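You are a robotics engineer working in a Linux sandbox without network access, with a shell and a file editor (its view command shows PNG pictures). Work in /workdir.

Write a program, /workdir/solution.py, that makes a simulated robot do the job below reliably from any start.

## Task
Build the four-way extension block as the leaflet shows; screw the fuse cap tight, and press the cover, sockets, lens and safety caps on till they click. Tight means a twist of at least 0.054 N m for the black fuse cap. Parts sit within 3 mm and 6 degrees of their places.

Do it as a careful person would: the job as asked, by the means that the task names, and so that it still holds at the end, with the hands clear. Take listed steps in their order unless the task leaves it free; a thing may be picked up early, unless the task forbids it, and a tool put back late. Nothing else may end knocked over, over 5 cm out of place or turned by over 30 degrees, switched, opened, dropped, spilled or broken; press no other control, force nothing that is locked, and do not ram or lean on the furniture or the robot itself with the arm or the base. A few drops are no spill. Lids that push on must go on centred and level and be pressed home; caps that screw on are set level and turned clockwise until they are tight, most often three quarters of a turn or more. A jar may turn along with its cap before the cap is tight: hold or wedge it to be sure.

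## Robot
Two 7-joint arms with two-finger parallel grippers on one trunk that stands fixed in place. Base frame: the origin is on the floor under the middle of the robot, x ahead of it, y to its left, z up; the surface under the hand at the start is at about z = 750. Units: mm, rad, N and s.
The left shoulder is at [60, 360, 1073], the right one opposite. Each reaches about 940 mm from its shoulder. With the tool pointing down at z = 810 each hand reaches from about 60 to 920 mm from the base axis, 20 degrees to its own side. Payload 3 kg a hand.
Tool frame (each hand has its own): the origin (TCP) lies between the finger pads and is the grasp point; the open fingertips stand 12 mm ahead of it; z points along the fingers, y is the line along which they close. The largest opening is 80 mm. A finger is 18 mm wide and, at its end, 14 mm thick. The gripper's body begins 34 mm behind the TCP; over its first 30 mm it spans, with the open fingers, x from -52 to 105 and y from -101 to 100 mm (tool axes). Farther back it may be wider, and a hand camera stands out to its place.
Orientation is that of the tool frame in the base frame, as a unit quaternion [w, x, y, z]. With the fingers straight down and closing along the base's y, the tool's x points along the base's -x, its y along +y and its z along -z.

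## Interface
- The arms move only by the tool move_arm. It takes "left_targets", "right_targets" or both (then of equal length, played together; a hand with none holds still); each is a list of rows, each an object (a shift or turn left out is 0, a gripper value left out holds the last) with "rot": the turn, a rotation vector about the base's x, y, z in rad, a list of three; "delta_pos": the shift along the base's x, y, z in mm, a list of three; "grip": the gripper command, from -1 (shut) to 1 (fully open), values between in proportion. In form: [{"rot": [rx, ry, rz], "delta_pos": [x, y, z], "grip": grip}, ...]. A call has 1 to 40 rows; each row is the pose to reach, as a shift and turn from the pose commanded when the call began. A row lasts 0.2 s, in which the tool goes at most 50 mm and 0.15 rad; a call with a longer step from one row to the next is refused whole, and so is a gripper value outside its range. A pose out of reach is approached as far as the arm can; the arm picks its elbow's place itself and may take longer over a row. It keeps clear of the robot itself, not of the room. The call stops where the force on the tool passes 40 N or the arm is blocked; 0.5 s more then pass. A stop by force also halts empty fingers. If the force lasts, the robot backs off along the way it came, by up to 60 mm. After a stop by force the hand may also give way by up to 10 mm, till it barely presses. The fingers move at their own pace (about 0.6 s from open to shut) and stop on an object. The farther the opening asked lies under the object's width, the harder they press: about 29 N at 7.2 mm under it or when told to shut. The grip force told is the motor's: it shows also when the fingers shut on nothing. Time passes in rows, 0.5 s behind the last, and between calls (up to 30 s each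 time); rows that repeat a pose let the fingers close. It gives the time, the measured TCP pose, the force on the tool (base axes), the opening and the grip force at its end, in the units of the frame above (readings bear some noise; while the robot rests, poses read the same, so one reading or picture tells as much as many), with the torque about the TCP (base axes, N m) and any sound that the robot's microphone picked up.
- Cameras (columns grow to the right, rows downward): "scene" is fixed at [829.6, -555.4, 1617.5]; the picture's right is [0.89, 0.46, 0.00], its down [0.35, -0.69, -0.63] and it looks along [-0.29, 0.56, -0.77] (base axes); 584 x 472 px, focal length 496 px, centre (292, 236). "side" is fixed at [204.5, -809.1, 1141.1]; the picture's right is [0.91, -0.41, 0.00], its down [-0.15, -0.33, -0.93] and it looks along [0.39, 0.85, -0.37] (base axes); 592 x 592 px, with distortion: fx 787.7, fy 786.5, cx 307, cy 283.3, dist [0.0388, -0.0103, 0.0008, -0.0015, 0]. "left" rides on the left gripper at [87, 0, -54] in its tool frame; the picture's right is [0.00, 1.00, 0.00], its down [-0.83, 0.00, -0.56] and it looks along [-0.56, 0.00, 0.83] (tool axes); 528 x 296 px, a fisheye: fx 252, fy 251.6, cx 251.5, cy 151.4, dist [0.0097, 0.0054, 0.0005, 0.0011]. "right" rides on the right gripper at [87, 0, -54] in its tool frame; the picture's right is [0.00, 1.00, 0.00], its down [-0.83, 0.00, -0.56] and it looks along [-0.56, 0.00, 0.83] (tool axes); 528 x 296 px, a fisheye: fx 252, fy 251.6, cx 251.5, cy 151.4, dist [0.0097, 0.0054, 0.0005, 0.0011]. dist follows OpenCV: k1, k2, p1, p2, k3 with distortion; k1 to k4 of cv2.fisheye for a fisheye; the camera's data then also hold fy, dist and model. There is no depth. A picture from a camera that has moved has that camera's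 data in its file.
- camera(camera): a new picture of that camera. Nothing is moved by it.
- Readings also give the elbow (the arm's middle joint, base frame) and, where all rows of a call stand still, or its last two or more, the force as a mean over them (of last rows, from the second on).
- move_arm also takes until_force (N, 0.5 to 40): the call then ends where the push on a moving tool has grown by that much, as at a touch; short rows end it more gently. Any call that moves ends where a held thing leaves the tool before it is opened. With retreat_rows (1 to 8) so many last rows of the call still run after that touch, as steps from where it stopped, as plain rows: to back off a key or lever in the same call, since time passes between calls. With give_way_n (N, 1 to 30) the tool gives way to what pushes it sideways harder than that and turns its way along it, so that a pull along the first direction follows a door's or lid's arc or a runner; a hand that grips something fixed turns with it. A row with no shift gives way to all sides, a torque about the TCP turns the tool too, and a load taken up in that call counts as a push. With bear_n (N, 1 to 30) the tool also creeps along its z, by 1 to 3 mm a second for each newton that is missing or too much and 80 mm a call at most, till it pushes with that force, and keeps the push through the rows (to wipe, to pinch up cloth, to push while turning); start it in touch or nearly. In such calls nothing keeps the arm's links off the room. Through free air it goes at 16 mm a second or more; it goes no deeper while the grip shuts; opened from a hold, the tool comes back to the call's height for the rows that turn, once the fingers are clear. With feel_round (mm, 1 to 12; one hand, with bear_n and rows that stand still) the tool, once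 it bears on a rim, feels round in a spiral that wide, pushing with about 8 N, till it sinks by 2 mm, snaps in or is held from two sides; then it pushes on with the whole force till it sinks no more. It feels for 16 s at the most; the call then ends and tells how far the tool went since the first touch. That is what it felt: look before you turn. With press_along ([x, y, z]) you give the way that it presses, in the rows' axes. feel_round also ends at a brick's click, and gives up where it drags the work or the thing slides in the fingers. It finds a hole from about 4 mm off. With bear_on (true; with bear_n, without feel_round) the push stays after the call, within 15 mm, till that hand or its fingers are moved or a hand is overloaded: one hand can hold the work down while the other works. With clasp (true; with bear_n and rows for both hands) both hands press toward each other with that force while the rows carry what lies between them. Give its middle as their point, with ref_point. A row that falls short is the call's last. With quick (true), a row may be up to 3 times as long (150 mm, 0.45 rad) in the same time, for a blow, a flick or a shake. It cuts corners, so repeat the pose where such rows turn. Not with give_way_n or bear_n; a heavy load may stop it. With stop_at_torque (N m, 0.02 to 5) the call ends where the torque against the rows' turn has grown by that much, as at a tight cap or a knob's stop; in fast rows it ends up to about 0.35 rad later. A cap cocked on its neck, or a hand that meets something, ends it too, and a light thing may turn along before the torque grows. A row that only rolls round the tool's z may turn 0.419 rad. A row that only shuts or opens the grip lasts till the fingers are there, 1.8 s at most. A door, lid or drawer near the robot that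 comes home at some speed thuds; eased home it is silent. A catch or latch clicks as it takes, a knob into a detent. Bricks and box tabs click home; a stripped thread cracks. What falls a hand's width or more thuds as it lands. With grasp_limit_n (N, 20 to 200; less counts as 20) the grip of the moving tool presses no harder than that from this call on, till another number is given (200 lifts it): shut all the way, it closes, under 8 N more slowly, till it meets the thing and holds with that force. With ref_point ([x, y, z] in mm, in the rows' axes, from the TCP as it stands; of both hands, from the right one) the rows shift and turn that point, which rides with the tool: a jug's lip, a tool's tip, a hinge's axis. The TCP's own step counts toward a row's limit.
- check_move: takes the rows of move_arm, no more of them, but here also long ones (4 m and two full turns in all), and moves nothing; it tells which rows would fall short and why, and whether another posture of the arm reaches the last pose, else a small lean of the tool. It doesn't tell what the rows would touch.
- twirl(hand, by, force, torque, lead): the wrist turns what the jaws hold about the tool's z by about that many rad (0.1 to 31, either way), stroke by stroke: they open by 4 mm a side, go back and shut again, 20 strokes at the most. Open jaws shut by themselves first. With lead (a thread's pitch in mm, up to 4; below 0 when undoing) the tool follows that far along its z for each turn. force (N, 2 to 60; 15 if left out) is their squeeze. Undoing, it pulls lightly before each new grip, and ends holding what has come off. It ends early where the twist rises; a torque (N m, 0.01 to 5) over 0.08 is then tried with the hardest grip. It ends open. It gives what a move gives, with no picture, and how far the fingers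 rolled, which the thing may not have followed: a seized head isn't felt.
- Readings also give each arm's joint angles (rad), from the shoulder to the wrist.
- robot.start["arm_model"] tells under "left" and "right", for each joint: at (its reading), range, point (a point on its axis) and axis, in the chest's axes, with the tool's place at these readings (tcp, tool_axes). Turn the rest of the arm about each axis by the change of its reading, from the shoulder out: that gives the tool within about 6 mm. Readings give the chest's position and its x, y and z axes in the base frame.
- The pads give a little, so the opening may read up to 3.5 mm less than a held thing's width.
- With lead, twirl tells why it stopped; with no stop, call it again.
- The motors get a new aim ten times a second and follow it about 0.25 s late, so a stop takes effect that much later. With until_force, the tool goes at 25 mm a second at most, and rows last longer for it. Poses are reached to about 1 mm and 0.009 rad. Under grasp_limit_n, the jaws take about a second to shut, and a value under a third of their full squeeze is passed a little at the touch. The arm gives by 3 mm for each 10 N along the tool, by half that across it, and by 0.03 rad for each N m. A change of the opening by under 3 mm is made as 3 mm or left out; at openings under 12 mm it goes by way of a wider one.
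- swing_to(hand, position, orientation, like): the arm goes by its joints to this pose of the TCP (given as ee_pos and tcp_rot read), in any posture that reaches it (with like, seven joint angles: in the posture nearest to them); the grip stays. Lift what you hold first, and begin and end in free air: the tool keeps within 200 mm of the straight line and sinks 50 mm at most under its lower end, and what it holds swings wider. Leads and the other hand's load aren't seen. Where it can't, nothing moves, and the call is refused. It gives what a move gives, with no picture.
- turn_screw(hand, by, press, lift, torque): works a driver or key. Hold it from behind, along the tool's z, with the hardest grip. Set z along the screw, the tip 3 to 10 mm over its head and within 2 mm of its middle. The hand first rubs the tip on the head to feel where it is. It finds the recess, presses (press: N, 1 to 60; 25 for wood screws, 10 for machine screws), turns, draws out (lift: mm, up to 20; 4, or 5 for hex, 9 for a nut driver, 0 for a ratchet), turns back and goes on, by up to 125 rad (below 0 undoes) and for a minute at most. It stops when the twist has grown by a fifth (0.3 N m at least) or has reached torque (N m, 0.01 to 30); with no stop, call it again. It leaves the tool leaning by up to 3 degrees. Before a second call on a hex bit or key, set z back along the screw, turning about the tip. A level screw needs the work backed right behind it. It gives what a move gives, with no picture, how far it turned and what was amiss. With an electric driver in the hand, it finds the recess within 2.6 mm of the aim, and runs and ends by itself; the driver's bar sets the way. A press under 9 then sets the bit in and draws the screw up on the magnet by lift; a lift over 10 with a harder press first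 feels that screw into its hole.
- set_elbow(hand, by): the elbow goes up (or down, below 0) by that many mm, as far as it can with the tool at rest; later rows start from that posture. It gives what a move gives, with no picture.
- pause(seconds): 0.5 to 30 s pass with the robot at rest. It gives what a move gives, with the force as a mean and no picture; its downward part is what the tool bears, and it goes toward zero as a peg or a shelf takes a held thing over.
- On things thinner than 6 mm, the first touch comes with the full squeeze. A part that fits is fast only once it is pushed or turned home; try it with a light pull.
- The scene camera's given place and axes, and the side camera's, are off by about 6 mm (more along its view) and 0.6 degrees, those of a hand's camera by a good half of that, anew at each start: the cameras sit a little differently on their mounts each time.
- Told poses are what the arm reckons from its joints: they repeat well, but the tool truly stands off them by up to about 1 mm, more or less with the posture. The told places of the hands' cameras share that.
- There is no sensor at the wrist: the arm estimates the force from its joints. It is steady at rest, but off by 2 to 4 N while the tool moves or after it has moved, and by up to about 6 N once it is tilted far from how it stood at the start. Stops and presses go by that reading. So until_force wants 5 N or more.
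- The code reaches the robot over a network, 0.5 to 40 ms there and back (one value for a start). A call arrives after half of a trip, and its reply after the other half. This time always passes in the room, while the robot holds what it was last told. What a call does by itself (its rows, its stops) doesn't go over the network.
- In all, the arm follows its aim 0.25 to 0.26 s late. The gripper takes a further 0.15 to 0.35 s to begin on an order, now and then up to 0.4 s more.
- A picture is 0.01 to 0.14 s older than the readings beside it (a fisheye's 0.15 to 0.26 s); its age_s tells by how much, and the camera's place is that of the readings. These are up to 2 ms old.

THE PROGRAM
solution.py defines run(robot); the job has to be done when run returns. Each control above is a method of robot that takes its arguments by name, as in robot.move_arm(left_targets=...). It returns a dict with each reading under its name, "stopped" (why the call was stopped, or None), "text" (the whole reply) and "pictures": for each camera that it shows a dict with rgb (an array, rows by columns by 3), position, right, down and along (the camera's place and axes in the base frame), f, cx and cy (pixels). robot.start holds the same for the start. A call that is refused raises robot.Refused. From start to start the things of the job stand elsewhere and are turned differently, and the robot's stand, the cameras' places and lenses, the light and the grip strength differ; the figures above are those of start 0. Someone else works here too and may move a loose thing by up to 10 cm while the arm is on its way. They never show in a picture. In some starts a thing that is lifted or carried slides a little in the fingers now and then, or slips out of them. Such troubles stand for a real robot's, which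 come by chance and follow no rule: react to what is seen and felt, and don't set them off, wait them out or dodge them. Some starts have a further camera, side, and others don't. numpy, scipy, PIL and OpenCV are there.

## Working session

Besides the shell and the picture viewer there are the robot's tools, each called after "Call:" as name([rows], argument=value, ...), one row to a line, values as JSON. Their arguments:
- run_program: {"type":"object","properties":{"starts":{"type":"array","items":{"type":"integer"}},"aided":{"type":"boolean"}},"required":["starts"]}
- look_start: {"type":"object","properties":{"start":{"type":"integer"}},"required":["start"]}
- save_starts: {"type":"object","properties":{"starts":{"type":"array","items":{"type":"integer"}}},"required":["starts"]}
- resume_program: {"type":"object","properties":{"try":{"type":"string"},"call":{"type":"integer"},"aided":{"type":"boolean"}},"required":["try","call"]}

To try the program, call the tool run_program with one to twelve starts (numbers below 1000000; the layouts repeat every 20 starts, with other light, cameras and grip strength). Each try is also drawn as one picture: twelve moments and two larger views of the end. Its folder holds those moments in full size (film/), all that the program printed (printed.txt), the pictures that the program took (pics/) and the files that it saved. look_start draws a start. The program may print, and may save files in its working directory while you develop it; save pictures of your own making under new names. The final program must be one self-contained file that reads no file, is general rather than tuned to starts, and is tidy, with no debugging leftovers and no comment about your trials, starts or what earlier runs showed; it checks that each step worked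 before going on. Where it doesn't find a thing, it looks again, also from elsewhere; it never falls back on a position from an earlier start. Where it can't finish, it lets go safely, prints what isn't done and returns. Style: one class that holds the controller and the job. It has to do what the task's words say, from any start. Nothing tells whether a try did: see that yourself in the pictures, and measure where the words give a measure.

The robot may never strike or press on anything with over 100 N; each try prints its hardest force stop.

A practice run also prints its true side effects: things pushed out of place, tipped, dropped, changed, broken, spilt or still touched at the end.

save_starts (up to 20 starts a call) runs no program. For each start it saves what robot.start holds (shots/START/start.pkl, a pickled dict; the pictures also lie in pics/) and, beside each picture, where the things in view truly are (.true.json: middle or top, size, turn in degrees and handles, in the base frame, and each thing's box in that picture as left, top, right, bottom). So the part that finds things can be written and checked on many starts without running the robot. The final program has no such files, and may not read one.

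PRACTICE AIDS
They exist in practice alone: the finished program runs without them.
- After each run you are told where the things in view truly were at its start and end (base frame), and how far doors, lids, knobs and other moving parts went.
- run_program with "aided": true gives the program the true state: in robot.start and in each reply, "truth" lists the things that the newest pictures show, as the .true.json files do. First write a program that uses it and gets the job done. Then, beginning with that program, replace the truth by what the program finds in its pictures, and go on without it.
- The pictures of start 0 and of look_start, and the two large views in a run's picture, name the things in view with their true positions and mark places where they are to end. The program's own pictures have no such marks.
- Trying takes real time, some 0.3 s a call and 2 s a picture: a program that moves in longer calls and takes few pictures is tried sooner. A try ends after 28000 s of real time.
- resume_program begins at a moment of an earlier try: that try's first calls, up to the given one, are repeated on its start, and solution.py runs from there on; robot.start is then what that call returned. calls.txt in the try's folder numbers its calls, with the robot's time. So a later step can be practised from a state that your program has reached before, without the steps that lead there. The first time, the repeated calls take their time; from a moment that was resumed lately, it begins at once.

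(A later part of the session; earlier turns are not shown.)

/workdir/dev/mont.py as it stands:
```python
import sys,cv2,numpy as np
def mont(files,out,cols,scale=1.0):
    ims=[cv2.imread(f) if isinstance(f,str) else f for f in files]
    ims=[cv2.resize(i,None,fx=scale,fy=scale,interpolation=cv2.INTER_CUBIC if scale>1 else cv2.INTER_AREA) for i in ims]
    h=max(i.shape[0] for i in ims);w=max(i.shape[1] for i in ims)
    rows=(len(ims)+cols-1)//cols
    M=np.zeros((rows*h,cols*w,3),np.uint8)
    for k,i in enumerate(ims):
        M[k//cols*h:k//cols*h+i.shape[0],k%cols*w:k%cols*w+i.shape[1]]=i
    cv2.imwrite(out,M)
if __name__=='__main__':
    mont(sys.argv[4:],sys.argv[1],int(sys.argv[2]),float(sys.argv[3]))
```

View /workdir/tmp/m.png

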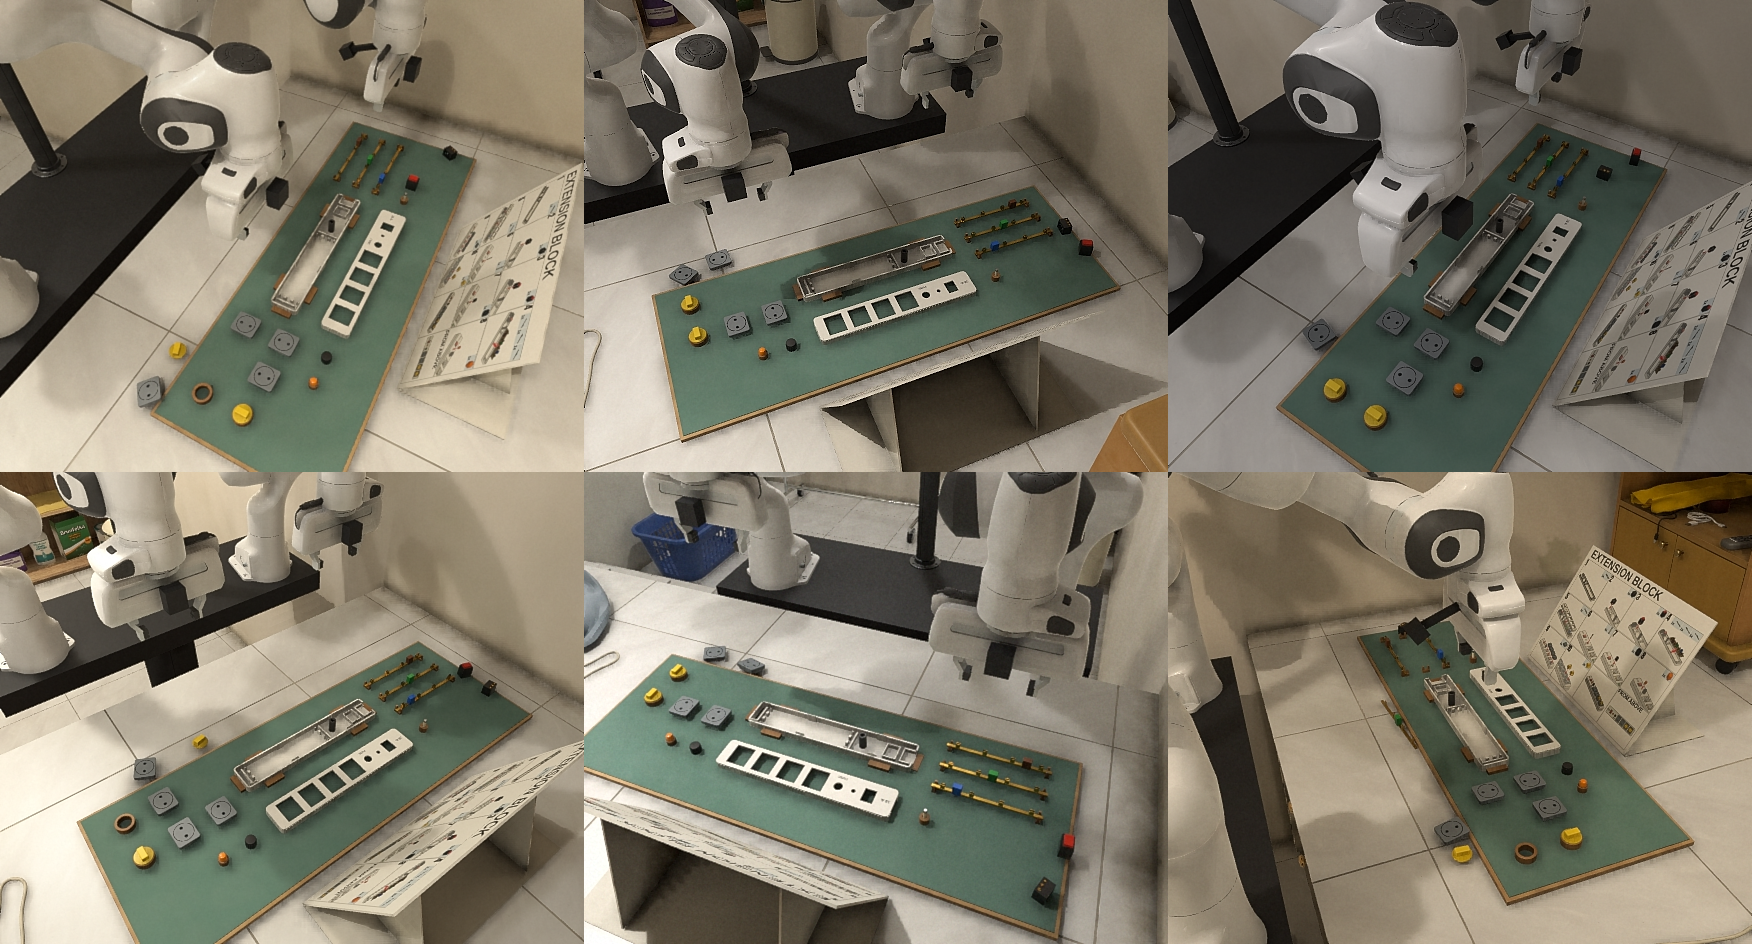

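View /workdir/tmp/m2.png

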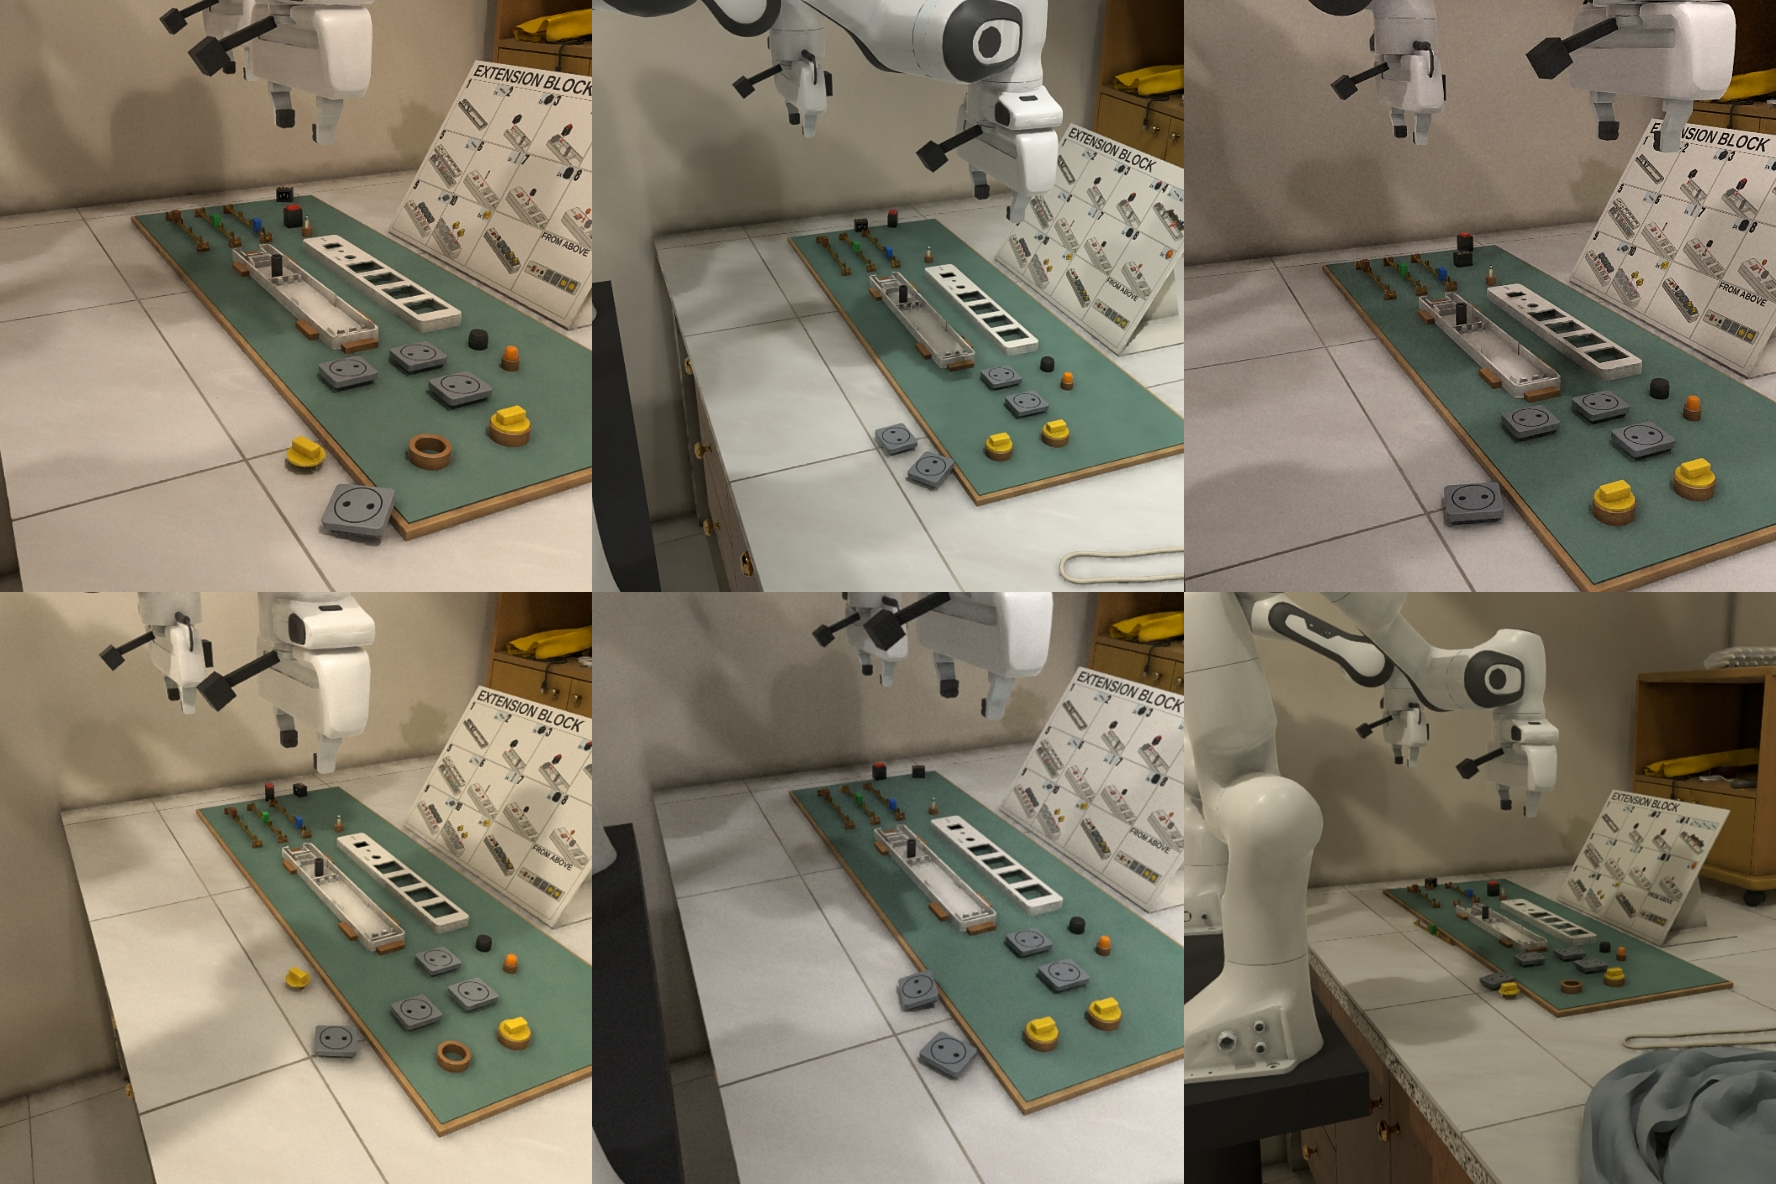

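```bash
cd /workdir; cat > dev/summ.py <<'E'
import json,glob,pickle,numpy as np,sys
HOME={'black fuse cap':[(120,-220)],'black mains inlet':[(115,340)],'blue contact rail':[(45,305)],'brown contact rail':[(-55,305)],'green contact rail':[(-5,305)],'cartridge fuse':[(115,220)],
'grey socket insert':[(-45,-230),(-45,-305),(37,-230),(37,-305)],'orange pilot lens':[(120,-275)],'red push switch':[(115,275)],'white extension block base':[(0,0)],'white extension block cover':[(110,0)],'yellow safety cap':[(-45,-380),(37,-380)]}
for s in (range(20) if len(sys.argv)<2 else map(int,sys.argv[1:])):
    th={}
    for f in glob.glob(f'shots/{s}/pics/*.true.json'):
        for t in json.load(open(f))['things']:
            th[(t['name'],tuple(t.get('centre',[0])))]=t
    d=pickle.load(open(f'shots/{s}/start.pkl','rb'))
    b=[t for t in th.values() if 'base' in t['name']][0]
    print('==',s,len(d['pictures']),'base',b['centre'],b['yaw'],'L',d['left_ee_pos'],'R',d['right_ee_pos'],len(th))
    for k in sorted(th):
        t=th[k]
        if t['name'] not in HOME: print('    ??',t);continue
        r=(t['centre'][0]-b['centre'][0],t['centre'][1]-b['centre'][1])
        if r in HOME[t['name']] and t['yaw']==-90: continue
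        print('     ',t['name'],r,t['yaw'],t['tilt'],t['foot_top_z'])
E
python3 dev/summ.py
```

```text
== 0 4 base [580.0, 50.0, 778.0] -90.0 L [605.0, 303.9, 1017.1] R [526.4, -94.7, 1007.1] 16
      black mains inlet (164.0, 424.0) 57.0 0 [762.0, 785.0]
      grey socket insert (-132.0, -419.0) 45.0 13 [748.0, 777.0]
      yellow safety cap (-136.0, -330.0) -159.0 0 [750.0, 773.0]
== 1 4 base [630.0, 100.0, 778.0] -90.0 L [499.5, 309.2, 1058.7] R [631.4, -153.7, 1054.2] 16
      black mains inlet (47.0, 430.0) 80.0 0 [762.0, 785.0]
      grey socket insert (-154.0, -302.0) 4.0 0 [750.0, 764.0]
      grey socket insert (-137.0, -379.0) 127.0 4 [750.0, 768.0]
      red push switch (121.0, 433.0) 152.0 0 [762.0, 796.0]
== 2 4 base [580.0, 0.0, 778.0] -90.0 L [570.5, 232.7, 1009.0] R [635.3, -238.0, 1054.1] 16
      grey socket insert (-143.0, -315.0) -107.0 0 [750.0, 764.0]
      red push switch (155.0, 427.0) 12.0 0 [762.0, 796.0]
== 3 4 base [730.0, 0.0, 778.0] -90.0 L [555.9, 201.3, 1048.2] R [595.8, -187.0, 1072.6] 16
      black mains inlet (123.0, 429.0) 9.0 0 [762.0, 785.0]
      grey socket insert (-147.0, -298.0) -117.0 0 [750.0, 764.0]
      red push switch (52.0, 431.0) -20.0 0 [762.0, 796.0]
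      yellow safety cap (-142.0, -176.0) 18.0 0 [750.0, 773.0]
== 4 4 base [580.0, 50.0, 778.0] -90.0 L [607.6, 334.4, 1018.6] R [515.9, -168.4, 1094.4] 16
      black mains inlet (174.0, 419.0) -111.0 0 [762.0, 785.0]
      grey socket insert (-144.0, -358.0) -150.0 0 [750.0, 764.0]
      grey socket insert (-131.0, -255.0) -15.0 17 [749.0, 776.0]
      red push switch (90.0, 440.0) 92.0 0 [762.0, 796.0]
== 5 4 base [580.0, 0.0, 778.0] -90.0 L [479.9, 284.7, 1092.6] R [505.0, -233.9, 1048.2] 16
      black mains inlet (8.0, 420.0) 128.0 0 [762.0, 785.0]
      green contact rail (-122.0, 56.0) 95.0 0 [750.0, 770.0]
      grey socket insert (-134.0, -285.0) -81.0 4 [750.0, 768.0]
      yellow safety cap (-137.0, -338.0) -95.0 0 [750.0, 773.0]
== 6 4 base [630.0, 0.0, 778.0] -90.0 L [571.2, 326.0, 1016.8] R [590.0, -254.2, 1036.3] 16
      black mains inlet (106.0, 418.0) 94.0 0 [762.0, 785.0]
      grey socket insert (-134.0, -205.0) 101.0 4 [750.0, 768.0]
      yellow safety cap (-124.0, -441.0) 94.0 0 [750.0, 773.0]
== 7 4 base [680.0, -50.0, 778.0] -90.0 L [631.8, 271.7, 1018.5] R [504.0, -174.2, 1028.0] 16
      black mains inlet (130.0, 426.0) -125.0 0 [762.0, 785.0]
      grey socket insert (-146.0, -244.0) -85.0 0 [750.0, 764.0]
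      yellow safety cap (-142.0, -168.0) 114.0 0 [750.0, 773.0]Traceback (most recent call last):
  File "/workdir/dev/summ.py", line 10, in <module>
    b=[t for t in th.values() if 'base' in t['name']][0]
      ~~~~~~~~~~~~~~~~~~~~~~~~~~~~~~~~~~~~~~~~~~~~~~~^^^
IndexError: list index out of range
```

```bash
cd /workdir; python3 dev/mont.py tmp/m.png 4 0.8 shots/{6,7,8,9,10,11,12,13,14,15,16,17,18,19}/pics/000_scene.png
```

```text
(no output)
```

View /workdir/tmp/m.png

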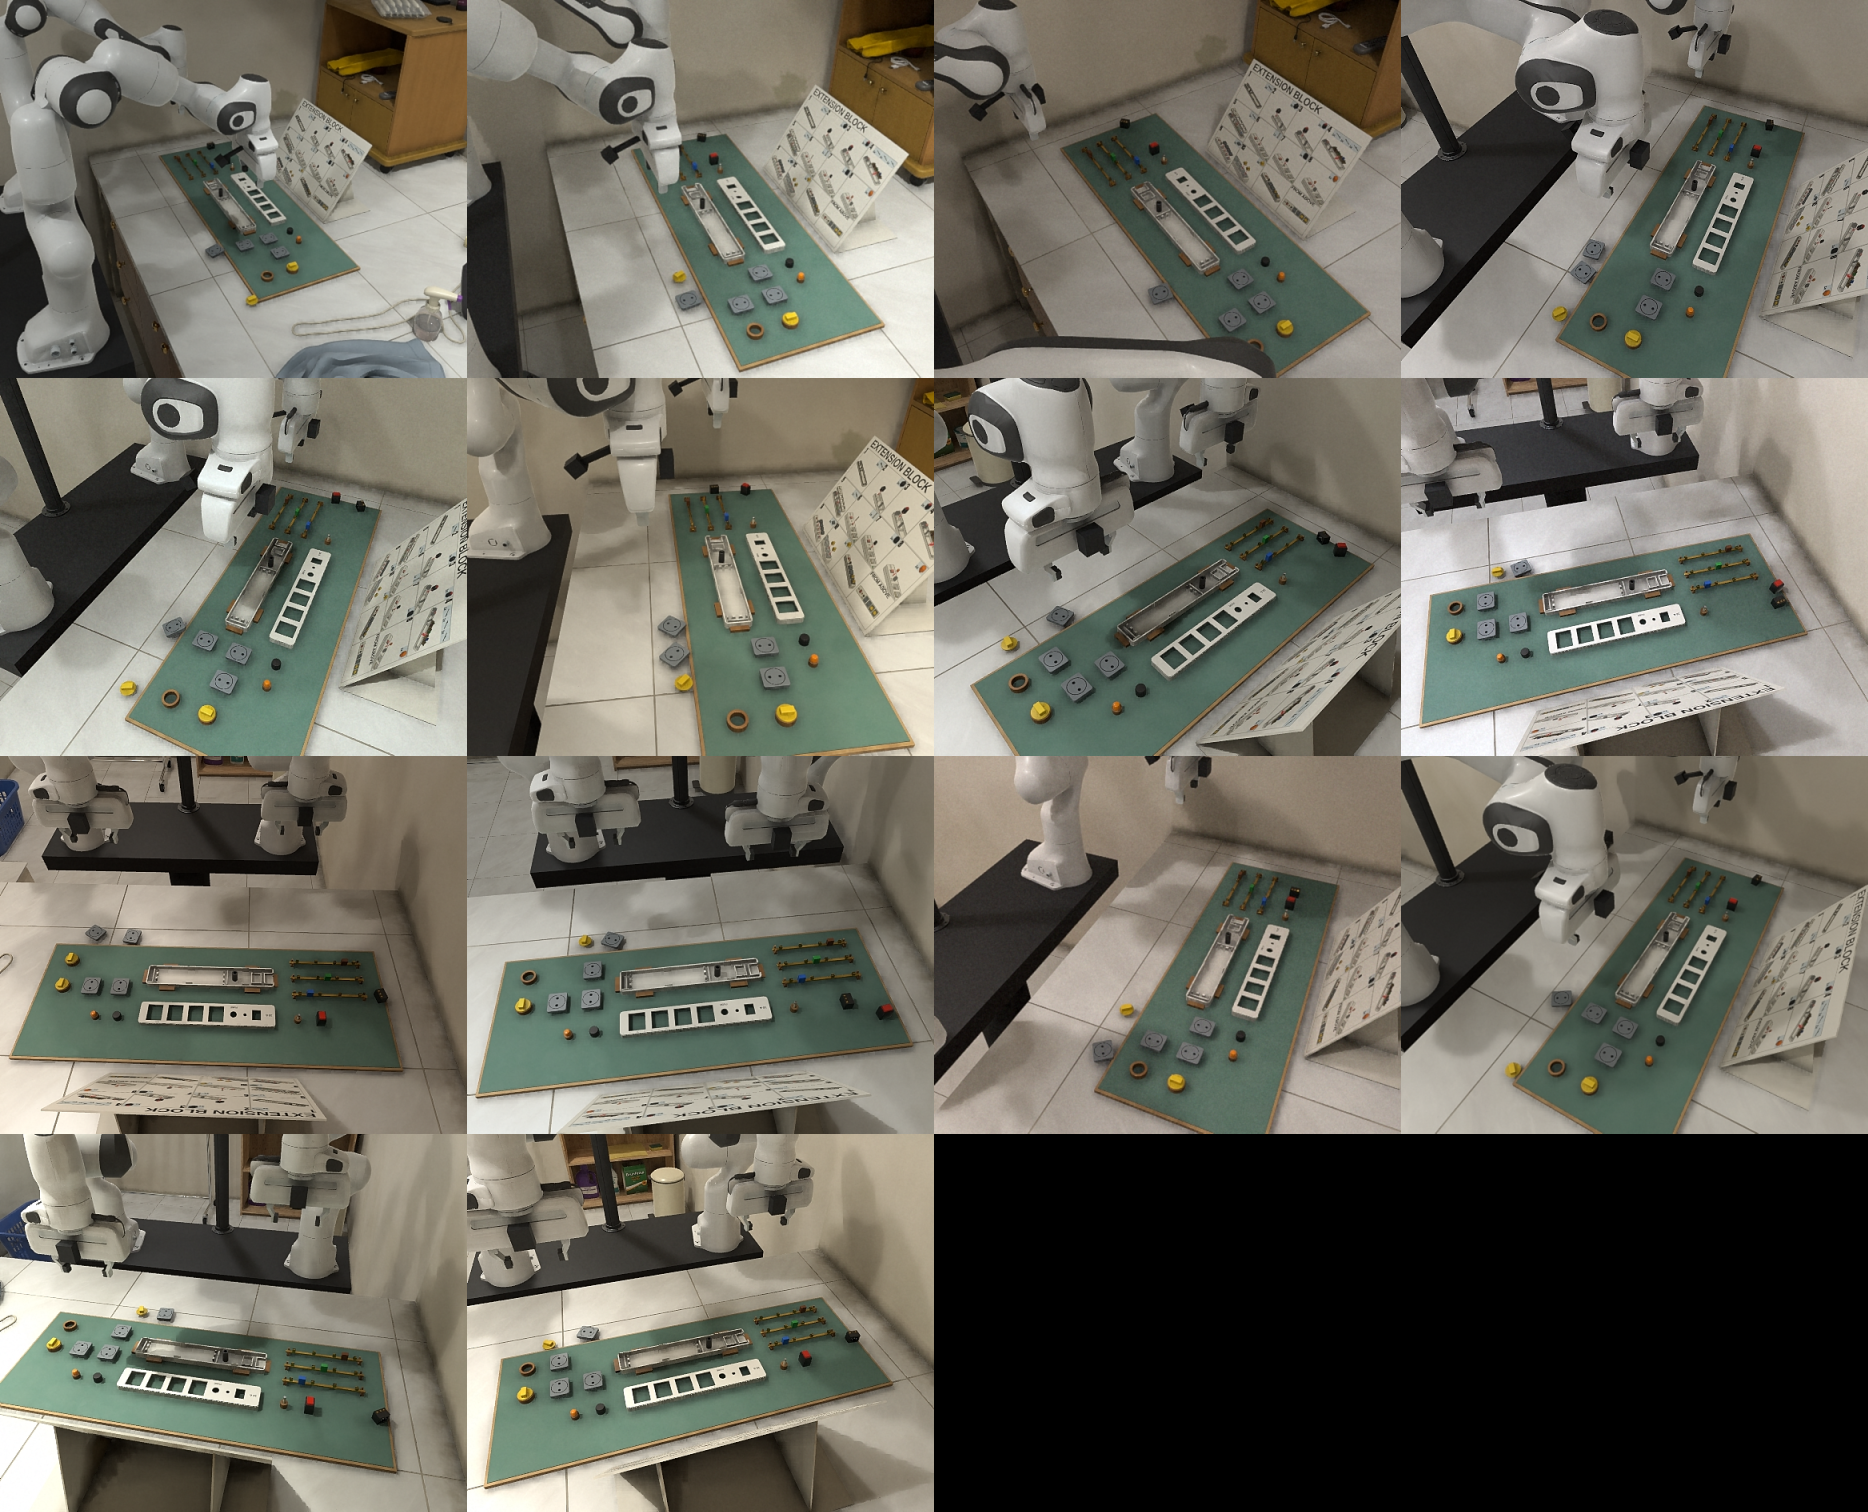

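```bash
cd /workdir; head -c 600 shots/8/pics/000_scene.true.json; echo; sed -i "s/b=\[t for t in th.values() if 'base' in t\['name'\]\]\[0\]/b=[dict(t,centre=[t['centre'][0]-110,t['centre'][1]]) for t in th.values() if 'block cover' in t['name']][0]/" dev/summ.py; python3 dev/summ.py 8 9 10 11 12 13 14 15 16 17 18 19
```

```text
{"time_s": 0.0, "things": [{"name": "black mains inlet", "centre": [836.0, 585.0, 773.0], "size": [20.0, 28.0, 23.0], "yaw": -138.0, "tilt": 0, "foot_top_z": [762.0, 785.0], "box": [232, 148, 245, 161]}, {"name": "brown contact rail", "centre": [675.0, 455.0, 778.0], "size": [190.0, 10.0, 20.0], "yaw": -90.0, "tilt": 0, "foot_top_z": [768.0, 788.0], "box": [186, 184, 226, 232]}, {"name": "green contact rail", "centre": [725.0, 455.0, 778.0], "size": [190.0, 10.0, 20.0], "yaw": -90.0, "tilt": 0, "foot_top_z": [768.0, 788.0], "box": [205, 177, 246, 224]}, {"name": "blue contact rail", "centre": 
== 8 4 base [730.0, 150.0] -90.0 L [483.2, 387.8, 1036.6] R [429.1, -561.3, 1083.3] 16
      black mains inlet (106.0, 435.0) -138.0 0 [762.0, 785.0]
      grey socket insert (-134.0, -158.0) -101.0 4 [750.0, 768.0]
    ?? {'name': 'grey trousers', 'centre': [594.0, -793.0, 764.0], 'corners': [[932.0, -576.0, 756.0], [640.0, -494.0, 764.0], [392.0, -1195.0, 752.0], [568.0, -1222.0, 756.0]], 'top_z': 802.0, 'own_corners': [[372.0, -1060.0, 752.0], [568.0, -1222.0, 756.0], [804.0, -852.0, 756.0], [932.0, -576.0, 756.0]], 'lies_open': 0.54, 'neck': [884.0, -745.0, 752.0], 'box': [-42, 158, -9, 220]}
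      yellow safety cap (-146.0, -380.0) -152.0 0 [750.0, 773.0]
== 9 4 base [580.0, 100.0] -90.0 L [503.2, 381.7, 1014.1] R [509.4, -112.9, 1053.6] 16
      black mains inlet (120.0, 420.0) 16.0 0 [762.0, 785.0]
      grey socket insert (-150.0, -225.0) -172.0 0 [750.0, 764.0]
      grey socket insert (-140.0, -290.0) 80.0 0 [750.0, 764.0]
      yellow safety cap (-132.0, -399.0) 144.0 0 [750.0, 773.0]
== 10 4 base [580.0, -50.0] -90.0 L [557.4, 221.5, 1002.2] R [599.8, -228.8, 1086.6] 16
      black mains inlet (165.0, 422.0) 27.0 0 [762.0, 785.0]
      grey socket insert (-132.0, -221.0) -42.0 13 [749.0, 777.0]
      red push switch (84.0, 429.0) -73.0 0 [762.0, 796.0]
      yellow safety cap (-141.0, -393.0) -62.0 0 [750.0, 773.0]
== 11 4 base [580.0, 100.0] -90.0 L [584.3, 364.7, 1061.6] R [405.4, -62.6, 1064.3] 16
      black mains inlet (37.0, 440.0) -88.0 0 [762.0, 785.0]
      grey socket insert (-137.0, -221.0) 134.0 4 [750.0, 768.0]
      grey socket insert (-137.0, -143.0) -131.0 4 [750.0, 768.0]
      red push switch (134.0, 419.0) -138.0 0 [762.0, 796.0]
      yellow safety cap (-126.0, -288.0) -47.0 0 [750.0, 773.0]
== 12 4 base [580.0, 0.0] -90.0 L [489.4, 180.3, 1030.5] R [584.3, -237.6, 1025.5] 16
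      black mains inlet (89.0, 431.0) 66.0 0 [762.0, 785.0]
      grey socket insert (-146.0, -230.0) 112.0 0 [750.0, 764.0]
      red push switch (148.0, 414.0) 136.0 0 [762.0, 796.0]
      yellow safety cap (-150.0, -349.0) -98.0 0 [750.0, 773.0]
== 13 4 base [680.0, 50.0] -90.0 L [484.1, 222.7, 1065.8] R [633.6, -220.8, 1093.8] 16
      black mains inlet (137.0, 413.0) 7.0 0 [762.0, 785.0]
      grey socket insert (-140.0, -214.0) 15.0 0 [750.0, 764.0]
      red push switch (94.0, 428.0) -163.0 0 [762.0, 796.0]
      yellow safety cap (-142.0, -276.0) -179.0 0 [750.0, 773.0]
== 14 4 base [680.0, 150.0] -90.0 L [405.7, 369.8, 1036.1] R [509.2, -117.1, 1078.4] 16
      black mains inlet (44.0, 433.0) -76.0 0 [762.0, 785.0]
      grey socket insert (-152.0, -346.0) -31.0 0 [750.0, 764.0]
      grey socket insert (-141.0, -237.0) -99.0 0 [750.0, 764.0]
== 15 4 base [630.0, -50.0] -90.0 L [521.9, 139.7, 1030.8] R [476.0, -224.7, 1062.4] 16
      grey socket insert (-146.0, -186.0) -27.0 0 [750.0, 764.0]
      red push switch (154.0, 411.0) 9.0 0 [762.0, 796.0]
      yellow safety cap (-151.0, -256.0) -97.0 0 [750.0, 773.0]
== 16 4 base [630.0, 150.0] -90.0 L [460.3, 342.0, 1098.8] R [421.5, -573.6, 1054.9] 16
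      grey socket insert (-136.0, -362.0) 34.0 4 [750.0, 768.0]
    ?? {'name': 'grey trousers', 'centre': [494.0, -793.0, 764.0], 'corners': [[832.0, -576.0, 756.0], [540.0, -494.0, 764.0], [292.0, -1195.0, 752.0], [468.0, -1222.0, 756.0]], 'top_z': 802.0, 'own_corners': [[272.0, -1060.0, 752.0], [468.0, -1222.0, 756.0], [704.0, -852.0, 756.0], [832.0, -576.0, 756.0]], 'lies_open': 0.54, 'neck': [784.0, -745.0, 752.0], 'box': [-40, 102, -3, 194]}
      yellow safety cap (-142.0, -240.0) -53.0 0 [750.0, 773.0]
== 17 4 base [580.0, 0.0] -90.0 L [570.7, 330.5, 1019.5] R [521.7, -198.8, 1037.3] 16
      black mains inlet (144.0, 426.0) -14.0 0 [762.0, 785.0]
      grey socket insert (-142.0, -226.0) -57.0 0 [750.0, 764.0]
      yellow safety cap (-127.0, -425.0) 49.0 0 [750.0, 773.0]
== 18 4 base [580.0, 100.0] -90.0 L [458.9, 299.2, 1100.0] R [623.3, -124.1, 1024.4] 16
      black mains inlet (112.0, 427.0) -148.0 0 [762.0, 785.0]
      grey socket insert (-154.0, -144.0) 95.0 0 [750.0, 764.0]
      yellow safety cap (-153.0, -215.0) 112.0 0 [750.0, 773.0]
== 19 4 base [580.0, 100.0] -90.0 L [463.0, 342.1, 1029.6] R [599.7, -164.9, 1107.1] 16
      black mains inlet (76.0, 432.0) 176.0 0 [762.0, 785.0]
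      grey socket insert (-144.0, -233.0) -28.0 0 [750.0, 764.0]
      yellow safety cap (-125.0, -333.0) 143.0 0 [750.0, 773.0]
```

```bash
cd /workdir; cat > dev/exp_head.py <<'E'
import numpy as np, cv2, pickle, time
from scipy.spatial.transform import Rotation as Rot
DOWN=np.diag([-1.,1,-1])
def Rz(a): return Rot.from_rotvec([0,0,a]).as_matrix()
def Ry(a): return Rot.from_rotvec([0,a,0]).as_matrix()
def Rx(a): return Rot.from_rotvec([a,0,0]).as_matrix()
rad=np.radians
class X:
    def __init__(s,robot):
        s.r=robot; s.last=robot.start; s.cmd={h:s.pose(h) for h in('left','right')}; s.shots=[]
        s.truth=robot.start.get('truth')
    def pose(s,h):
        q=s.last[h+'_tcp_rot']
        return np.array(s.last[h+'_ee_pos'],float),Rot.from_quat([q[1],q[2],q[3],q[0]]).as_matrix()
    def rep(s,h,tag=''):
        l=s.last
        extra=[t for t in l['text'].split('\n') if not t.startswith(('left_','right_','chest','time_s'))]
        print(tag,h,'t',l['time_s'],'cmd',np.round(s.cmd[h][0],1),'pos',l[h+'_ee_pos'],'F',l[h+'_force'],'T',l[h+'_wrist_torque'],'op',l[h+'_opening'],l[h+'_grasp_force'],l['stopped'],extra)
    def go(s,h,p=None,R=None,grip=None,step=45,rstep=0.14,hold=0,tag='',**kw):
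        p0,R0=s.cmd[h]
        p=p0 if p is None else np.array(p,float); R=R0 if R is None else R
        rv=Rot.from_matrix(R@R0.T).as_rotvec()
        n=int(max(1,np.ceil(np.linalg.norm(p-p0)/step),np.ceil(np.linalg.norm(rv)/rstep)))
        rows=[{'delta_pos':((p-p0)*k/n).tolist(),'rot':(rv*k/n).tolist()} for k in list(range(1,n+1))+[n]*hold]
        if grip is not None:
            for r in rows: r['grip']=grip/40-1
        s.last=s.r.move_arm(**{h+'_targets':rows},**kw)
        s.cmd[h]=(p,R)
        s.rep(h,tag)
        if s.last['stopped'] or 'bear_n' in kw or 'give_way_n' in kw: s.cmd[h]=(s.pose(h)[0],R)
        return s.last
    def rel(s,h,d,**kw): return s.go(h,s.cmd[h][0]+np.array(d,float),**kw)
    def pic(s,c,tag=''):
        o=s.r.camera(camera=c); p=o['pictures'][c]
        s.shots.append(dict(tag=tag,cam=c,pic=p,read={k:v for k,v in o.items() if k!='pictures'}))
        s.truth=o.get('truth',s.truth)
        return p
    def view(s,h,target,dist,yaw=0,pitch=0,tag=''):
        R=Rz(yaw)@Ry(pitch)@DOWN
        c=np.array(target,float)-dist*(R@np.array([-0.5623,0,0.8269]))
        p=c-R@np.array([87,0,-54.])
        s.go(h,p,R,hold=2,tag=tag); return s.pic(h,tag)
    def save(s): pickle.dump(s.shots,open('shots.pkl','wb'))
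E
cat > dev/e1.py <<'E'
def run(robot):
    x=X(robot)
    print([a for a in dir(robot) if not a.startswith('_')])
    print(robot.start.get('truth'))
    x.go('left',[450,400,1050])
    print({k:(v if k!='pictures' else list(v)) for k,v in x.last.items()})
    for y in (50,):
        x.view('right',[930,y,900],330,0,rad(-30),'leaf')
    o=robot.camera(camera='scene')
    print({k:(v if k!='pictures' else list(v)) for k,v in o.items() if k!='truth'})
    x.view('right',[930,-50,900],330,0,rad(-30),'leaf')
    x.save()
E
cat dev/exp_head.py dev/e1.py > solution.py
```

```text
(no output)
```

Call:
run_program(starts=[0], aided=true)

```text
start 0: the program ran to its end; ended at 6 s after 6 calls; force stops 0; side effects: none; picture: runs/002_start0/film.png
truly, at the start (base frame, mm): black mains inlet middle [744.0, 474.0, 773.0], turned 57.0 degrees; brown contact rail middle [525.0, 355.0, 778.0], turned -90.0 degrees; green contact rail middle [575.0, 355.0, 778.0], turned -90.0 degrees; blue contact rail middle [625.0, 355.0, 778.0], turned -90.0 degrees; red push switch middle [695.0, 325.0, 779.0], turned -90.0 degrees; cartridge fuse middle [695.0, 270.0, 778.0], turned -90.0 degrees; white extension block cover middle [690.0, 50.0, 769.0], turned -90.0 degrees; black fuse cap middle [700.0, -170.0, 770.0], turned -90.0 degrees; orange pilot lens middle [700.0, -225.0, 777.0], turned -90.0 degrees; grey socket insert middle [535.0, -180.0, 769.0], turned -90.0 degrees; grey socket insert middle [448.0, -369.0, 763.0], turned 45.0 degrees; grey socket insert middle [617.0, -180.0, 769.0], turned -90.0 degrees; grey socket insert middle [617.0, -255.0, 769.0], turned -90.0 degrees; yellow safety cap middle [444.0, -280.0, 762.0], turned -159.0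 degrees; yellow safety cap middle [617.0, -330.0, 776.0], turned -90.0 degrees; white extension block base middle [580.0, 50.0, 778.0], turned -90.0 degrees
truly, at the end (base frame, mm): black mains inlet middle [744.0, 474.0, 773.0], turned 57.0 degrees; brown contact rail middle [525.0, 355.0, 778.0], turned -90.0 degrees; green contact rail middle [575.0, 355.0, 778.0], turned -90.0 degrees; blue contact rail middle [625.0, 355.0, 778.0], turned -90.0 degrees; red push switch middle [695.0, 325.0, 779.0], turned -90.0 degrees; cartridge fuse middle [695.0, 270.0, 778.0], turned -90.0 degrees; white extension block cover middle [690.0, 50.0, 769.0], turned -90.0 degrees; black fuse cap middle [700.0, -170.0, 770.0], turned -90.0 degrees; orange pilot lens middle [700.0, -225.0, 777.0], turned -90.0 degrees; grey socket insert middle [535.0, -180.0, 769.0], turned -90.0 degrees; grey socket insert middle [448.0, -369.0, 763.0], turned 45.0 degrees; grey socket insert middle [617.0, -180.0, 769.0], turned -90.0 degrees; grey socket insert middle [617.0, -255.0, 769.0], turned -90.0 degrees; yellow safety cap middle [444.0, -280.0, 762.0], turned -159.0 degrees; yellow safety cap middle [617.0, -330.0, 776.0], turned -90.0 degrees; extension block leaflet middle [930.0, 50.0, 883.0], turned -90.0 degrees
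'size': [190.0, 10.0, 20.0], 'yaw': -90.0, 'tilt': 0, 'foot_top_z': [768.0, 788.0]}, {'name': 'blue contact rail', 'centre': [625.0, 355.0, 778.0], 'size': [190.0, 10.0, 20.0], 'yaw': -90.0, 'tilt': 0, 'foot_top_z': [768.0, 788.0]}, {'name': 'red push switch', 'centre': [695.0, 325.0, 779.0], 'size': [20.0, 26.0, 34.0], 'yaw': -90.0, 'tilt': 0, 'foot_top_z': [762.0, 796.0]}, {'name': 'cartridge fuse', 'centre': [695.0, 270.0, 778.0], 'size': [6.0, 6.0, 32.0], 'yaw': -90.0, 'tilt': 0, 'foot_top_z': [762.0, 794.0]}, {'name': 'white extension block cover', 'centre': [690.0, 50.0, 769.0], 'size': [330.0, 58.0, 15.0], 'yaw': -90.0, 'tilt': 0, 'foot_top_z': [762.0, 777.0]}, {'name': 'black fuse cap', 'centre': [700.0, -170.0, 770.0], 'size': [21.0, 21.0, 17.0], 'yaw': -90.0, 'tilt': 0, 'foot_top_z': [762.0, 779.0]}, {'name': 'orange pilot lens', 'centre': [700.0, -225.0, 777.0], 'size': [13.0, 13.0, 18.0], 'yaw': -90.0, 'tilt': 0, 'foot_top_z': [768.0, 786.0]}, {'name': 'grey socket insert', 'centre': [535.0, -180.0, 769.0], 'size': [42.0, 48.0, 14.0], 'yaw': -90.0, 'tilt': 0, 'foot_top_z': [762.0, 776.0]}, {'name': 'grey socket insert', 'centre': [448.0, -369.0, 763.0], 'size': [42.0, 48.0, 14.0], 'yaw': 45.0, 'tilt': 13, 'foot_top_z': [748.0, 777.0]}, {'name': 'grey socket insert', 'centre': [617.0, -180.0, 769.0], 'size': [42.0, 48.0, 14.0], 'yaw': -90.0, 'tilt': 0, 'foot_top_z': [762.0, 776.0]}, {'name': 'grey socket insert', 'centre': [617.0, -255.0, 769.0], 'size': [42.0, 48.0, 14.0], 'yaw': -90.0, 'tilt': 0, 'foot_top_z': [762.0, 776.0]}, {'name': 'yellow safety cap', 'centre': [444.0, -280.0, 762.0], 'size': [33.0, 33.0, 23.0], 'yaw': -159.0, 'tilt': 0, 'foot_top_z': [750.0, 773.0]}, {'name': 'yellow safety cap', 'centre': [617.0, -330.0, 776.0], 'size': [33.0, 33.0, 23.0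], 'yaw': -90.0, 'tilt': 0, 'foot_top_z': [765.0, 788.0]}, {'name': 'white extension block base', 'centre': [580.0, 50.0, 778.0], 'size': [330.0, 58.0, 33.0], 'yaw': -90.0, 'tilt': 0, 'foot_top_z': [762.0, 795.0]}], 'pictures': []}
leaf right t 4.4 cmd [ 735.2   50.  1040.3] pos [734.6, 50.5, 1040.4] F [0.0, -0.1, -0.5] T [0.04, 0.09, -0.2] op 80.0 0.0 None ["right joints allow a turn about the tool's z of: [1.745, -4.712]"]
{'stopped': None, 'text': 'taken', 'taken': '', 'pictures': ['scene']}
leaf right t 6.0 cmd [ 735.2  -50.  1040.3] pos [735.4, -50.0, 1040.5] F [1.0, 0.0, 1.0] T [0.11, 0.3, -0.25] op 80.0 0.1 None ["right joints allow a turn about the tool's z of: [2.094, -4.712]"]
```

```bash
cd /workdir; ls -R runs/002_start0 | head -40; cat runs/002_start0/calls.txt | cut -c1-200; head -1 runs/002_start0/printed.txt; sed -n 4p runs/002_start0/printed.txt | cut -c1-1800; python3 dev/mont.py tmp/m.png 1 3 runs/002_start0/pics/*right.png
```

```text
runs/002_start0:
calls.txt
film
film.png
pics
printed.txt
shots.pkl
solution.py

runs/002_start0/film:
00_0s.png
01_0s.png
02_0s.png
03_4s.png
04_4s.png
05_4s.png
06_4s.png
07_4s.png
08_4s.png
09_6s.png
10_6s.png
11_6s.png

runs/002_start0/pics:
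000_left.json
000_left.png
000_right.json
000_right.png
000_scene.json
000_scene.png
000_side.json
000_side.png
003_right.json
003_right.png
004_scene.json
004_scene.png
006_right.json
006_right.png
1 2.3 s move_arm
2 4.4 s move_arm
3 4.5 s camera
4 4.5 s camera
5 6.0 s move_arm
6 6.0 s camera
['Refused', 'start']
{'stopped': None, 'text': "time_s: 2.3\nleft_ee_pos: [450.6, 400.1, 1050.0]\nleft_tcp_rot: [0.001, 0.001, 1.0, 0.0]\nleft_force: [1.2, 0.1, -0.4]\nleft_wrist_torque: [0.1, 0.19, 0.03]\nleft_opening: 80.0\nleft_grasp_force: 0.1\nleft_joint angles: [-0.037, -0.454, -0.063, 2.59, -0.031, 1.004, -0.077]\nleft_elbow: [-4.1, 363.1, 1392.9]\nright_ee_pos: [526.3, -94.8, 1007.1]\nright_tcp_rot: [0.0, 0.0, 1.0, 0.0]\nright_force: [0.3, 0.8, 0.4]\nright_wrist_torque: [0.16, 0.2, -0.18]\nright_opening: 80.0\nright_grasp_force: 0.0\nright_joint angles: [0.44, 0.04, 0.079, 2.192, -0.003, 0.908, 0.52]\nright_elbow: [142.9, -313.9, 1384.9]\nleft joints allow a turn about the tool's z of: [4.363, -2.967]\nchest position: [-0.0, -0.1, 1073.0]\nchest axes: [[1.0, 0.0, 0.0001], [0.0, 1.0, 0.0], [-0.0001, 0.0, 1.0]]", 'time_s': 2.3, 'left_ee_pos': [450.6, 400.1, 1050.0], 'left_tcp_rot': [0.001, 0.001, 1.0, 0.0], 'left_force': [1.2, 0.1, -0.4], 'left_wrist_torque': [0.1, 0.19, 0.03], 'left_opening': 80.0, 'left_grasp_force': 0.1, 'left_joint angles': [-0.037, -0.454, -0.063, 2.59, -0.031, 1.004, -0.077], 'left_elbow': [-4.1, 363.1, 1392.9], 'right_ee_pos': [526.3, -94.8, 1007.1], 'right_tcp_rot': [0.0, 0.0, 1.0, 0.0], 'right_force': [0.3, 0.8, 0.4], 'right_wrist_torque': [0.16, 0.2, -0.18], 'right_opening': 80.0, 'right_grasp_force': 0.0, 'right_joint angles': [0.44, 0.04, 0.079, 2.192, -0.003, 0.908, 0.52], 'right_elbow': [142.9, -313.9, 1384.9], "left joints allow a turn about the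 tool's z of": [4.363, -2.967], 'chest position': [-0.0, -0.1, 1073.0], 'chest axes': [[1.0, 0.0, 0.0001], [0.0, 1.0, 0.0], [-0.0001, 0.0, 1.0]], 'truth': [{'name': 'black mains inlet', 'centre': [744.0, 474.0, 773.0], 'size': [20.0, 28.0, 23.0], 'yaw': 57.0, 'tilt': 0, 'foot_top_z': [762.0, 785.0]}, {'name': 'br
```

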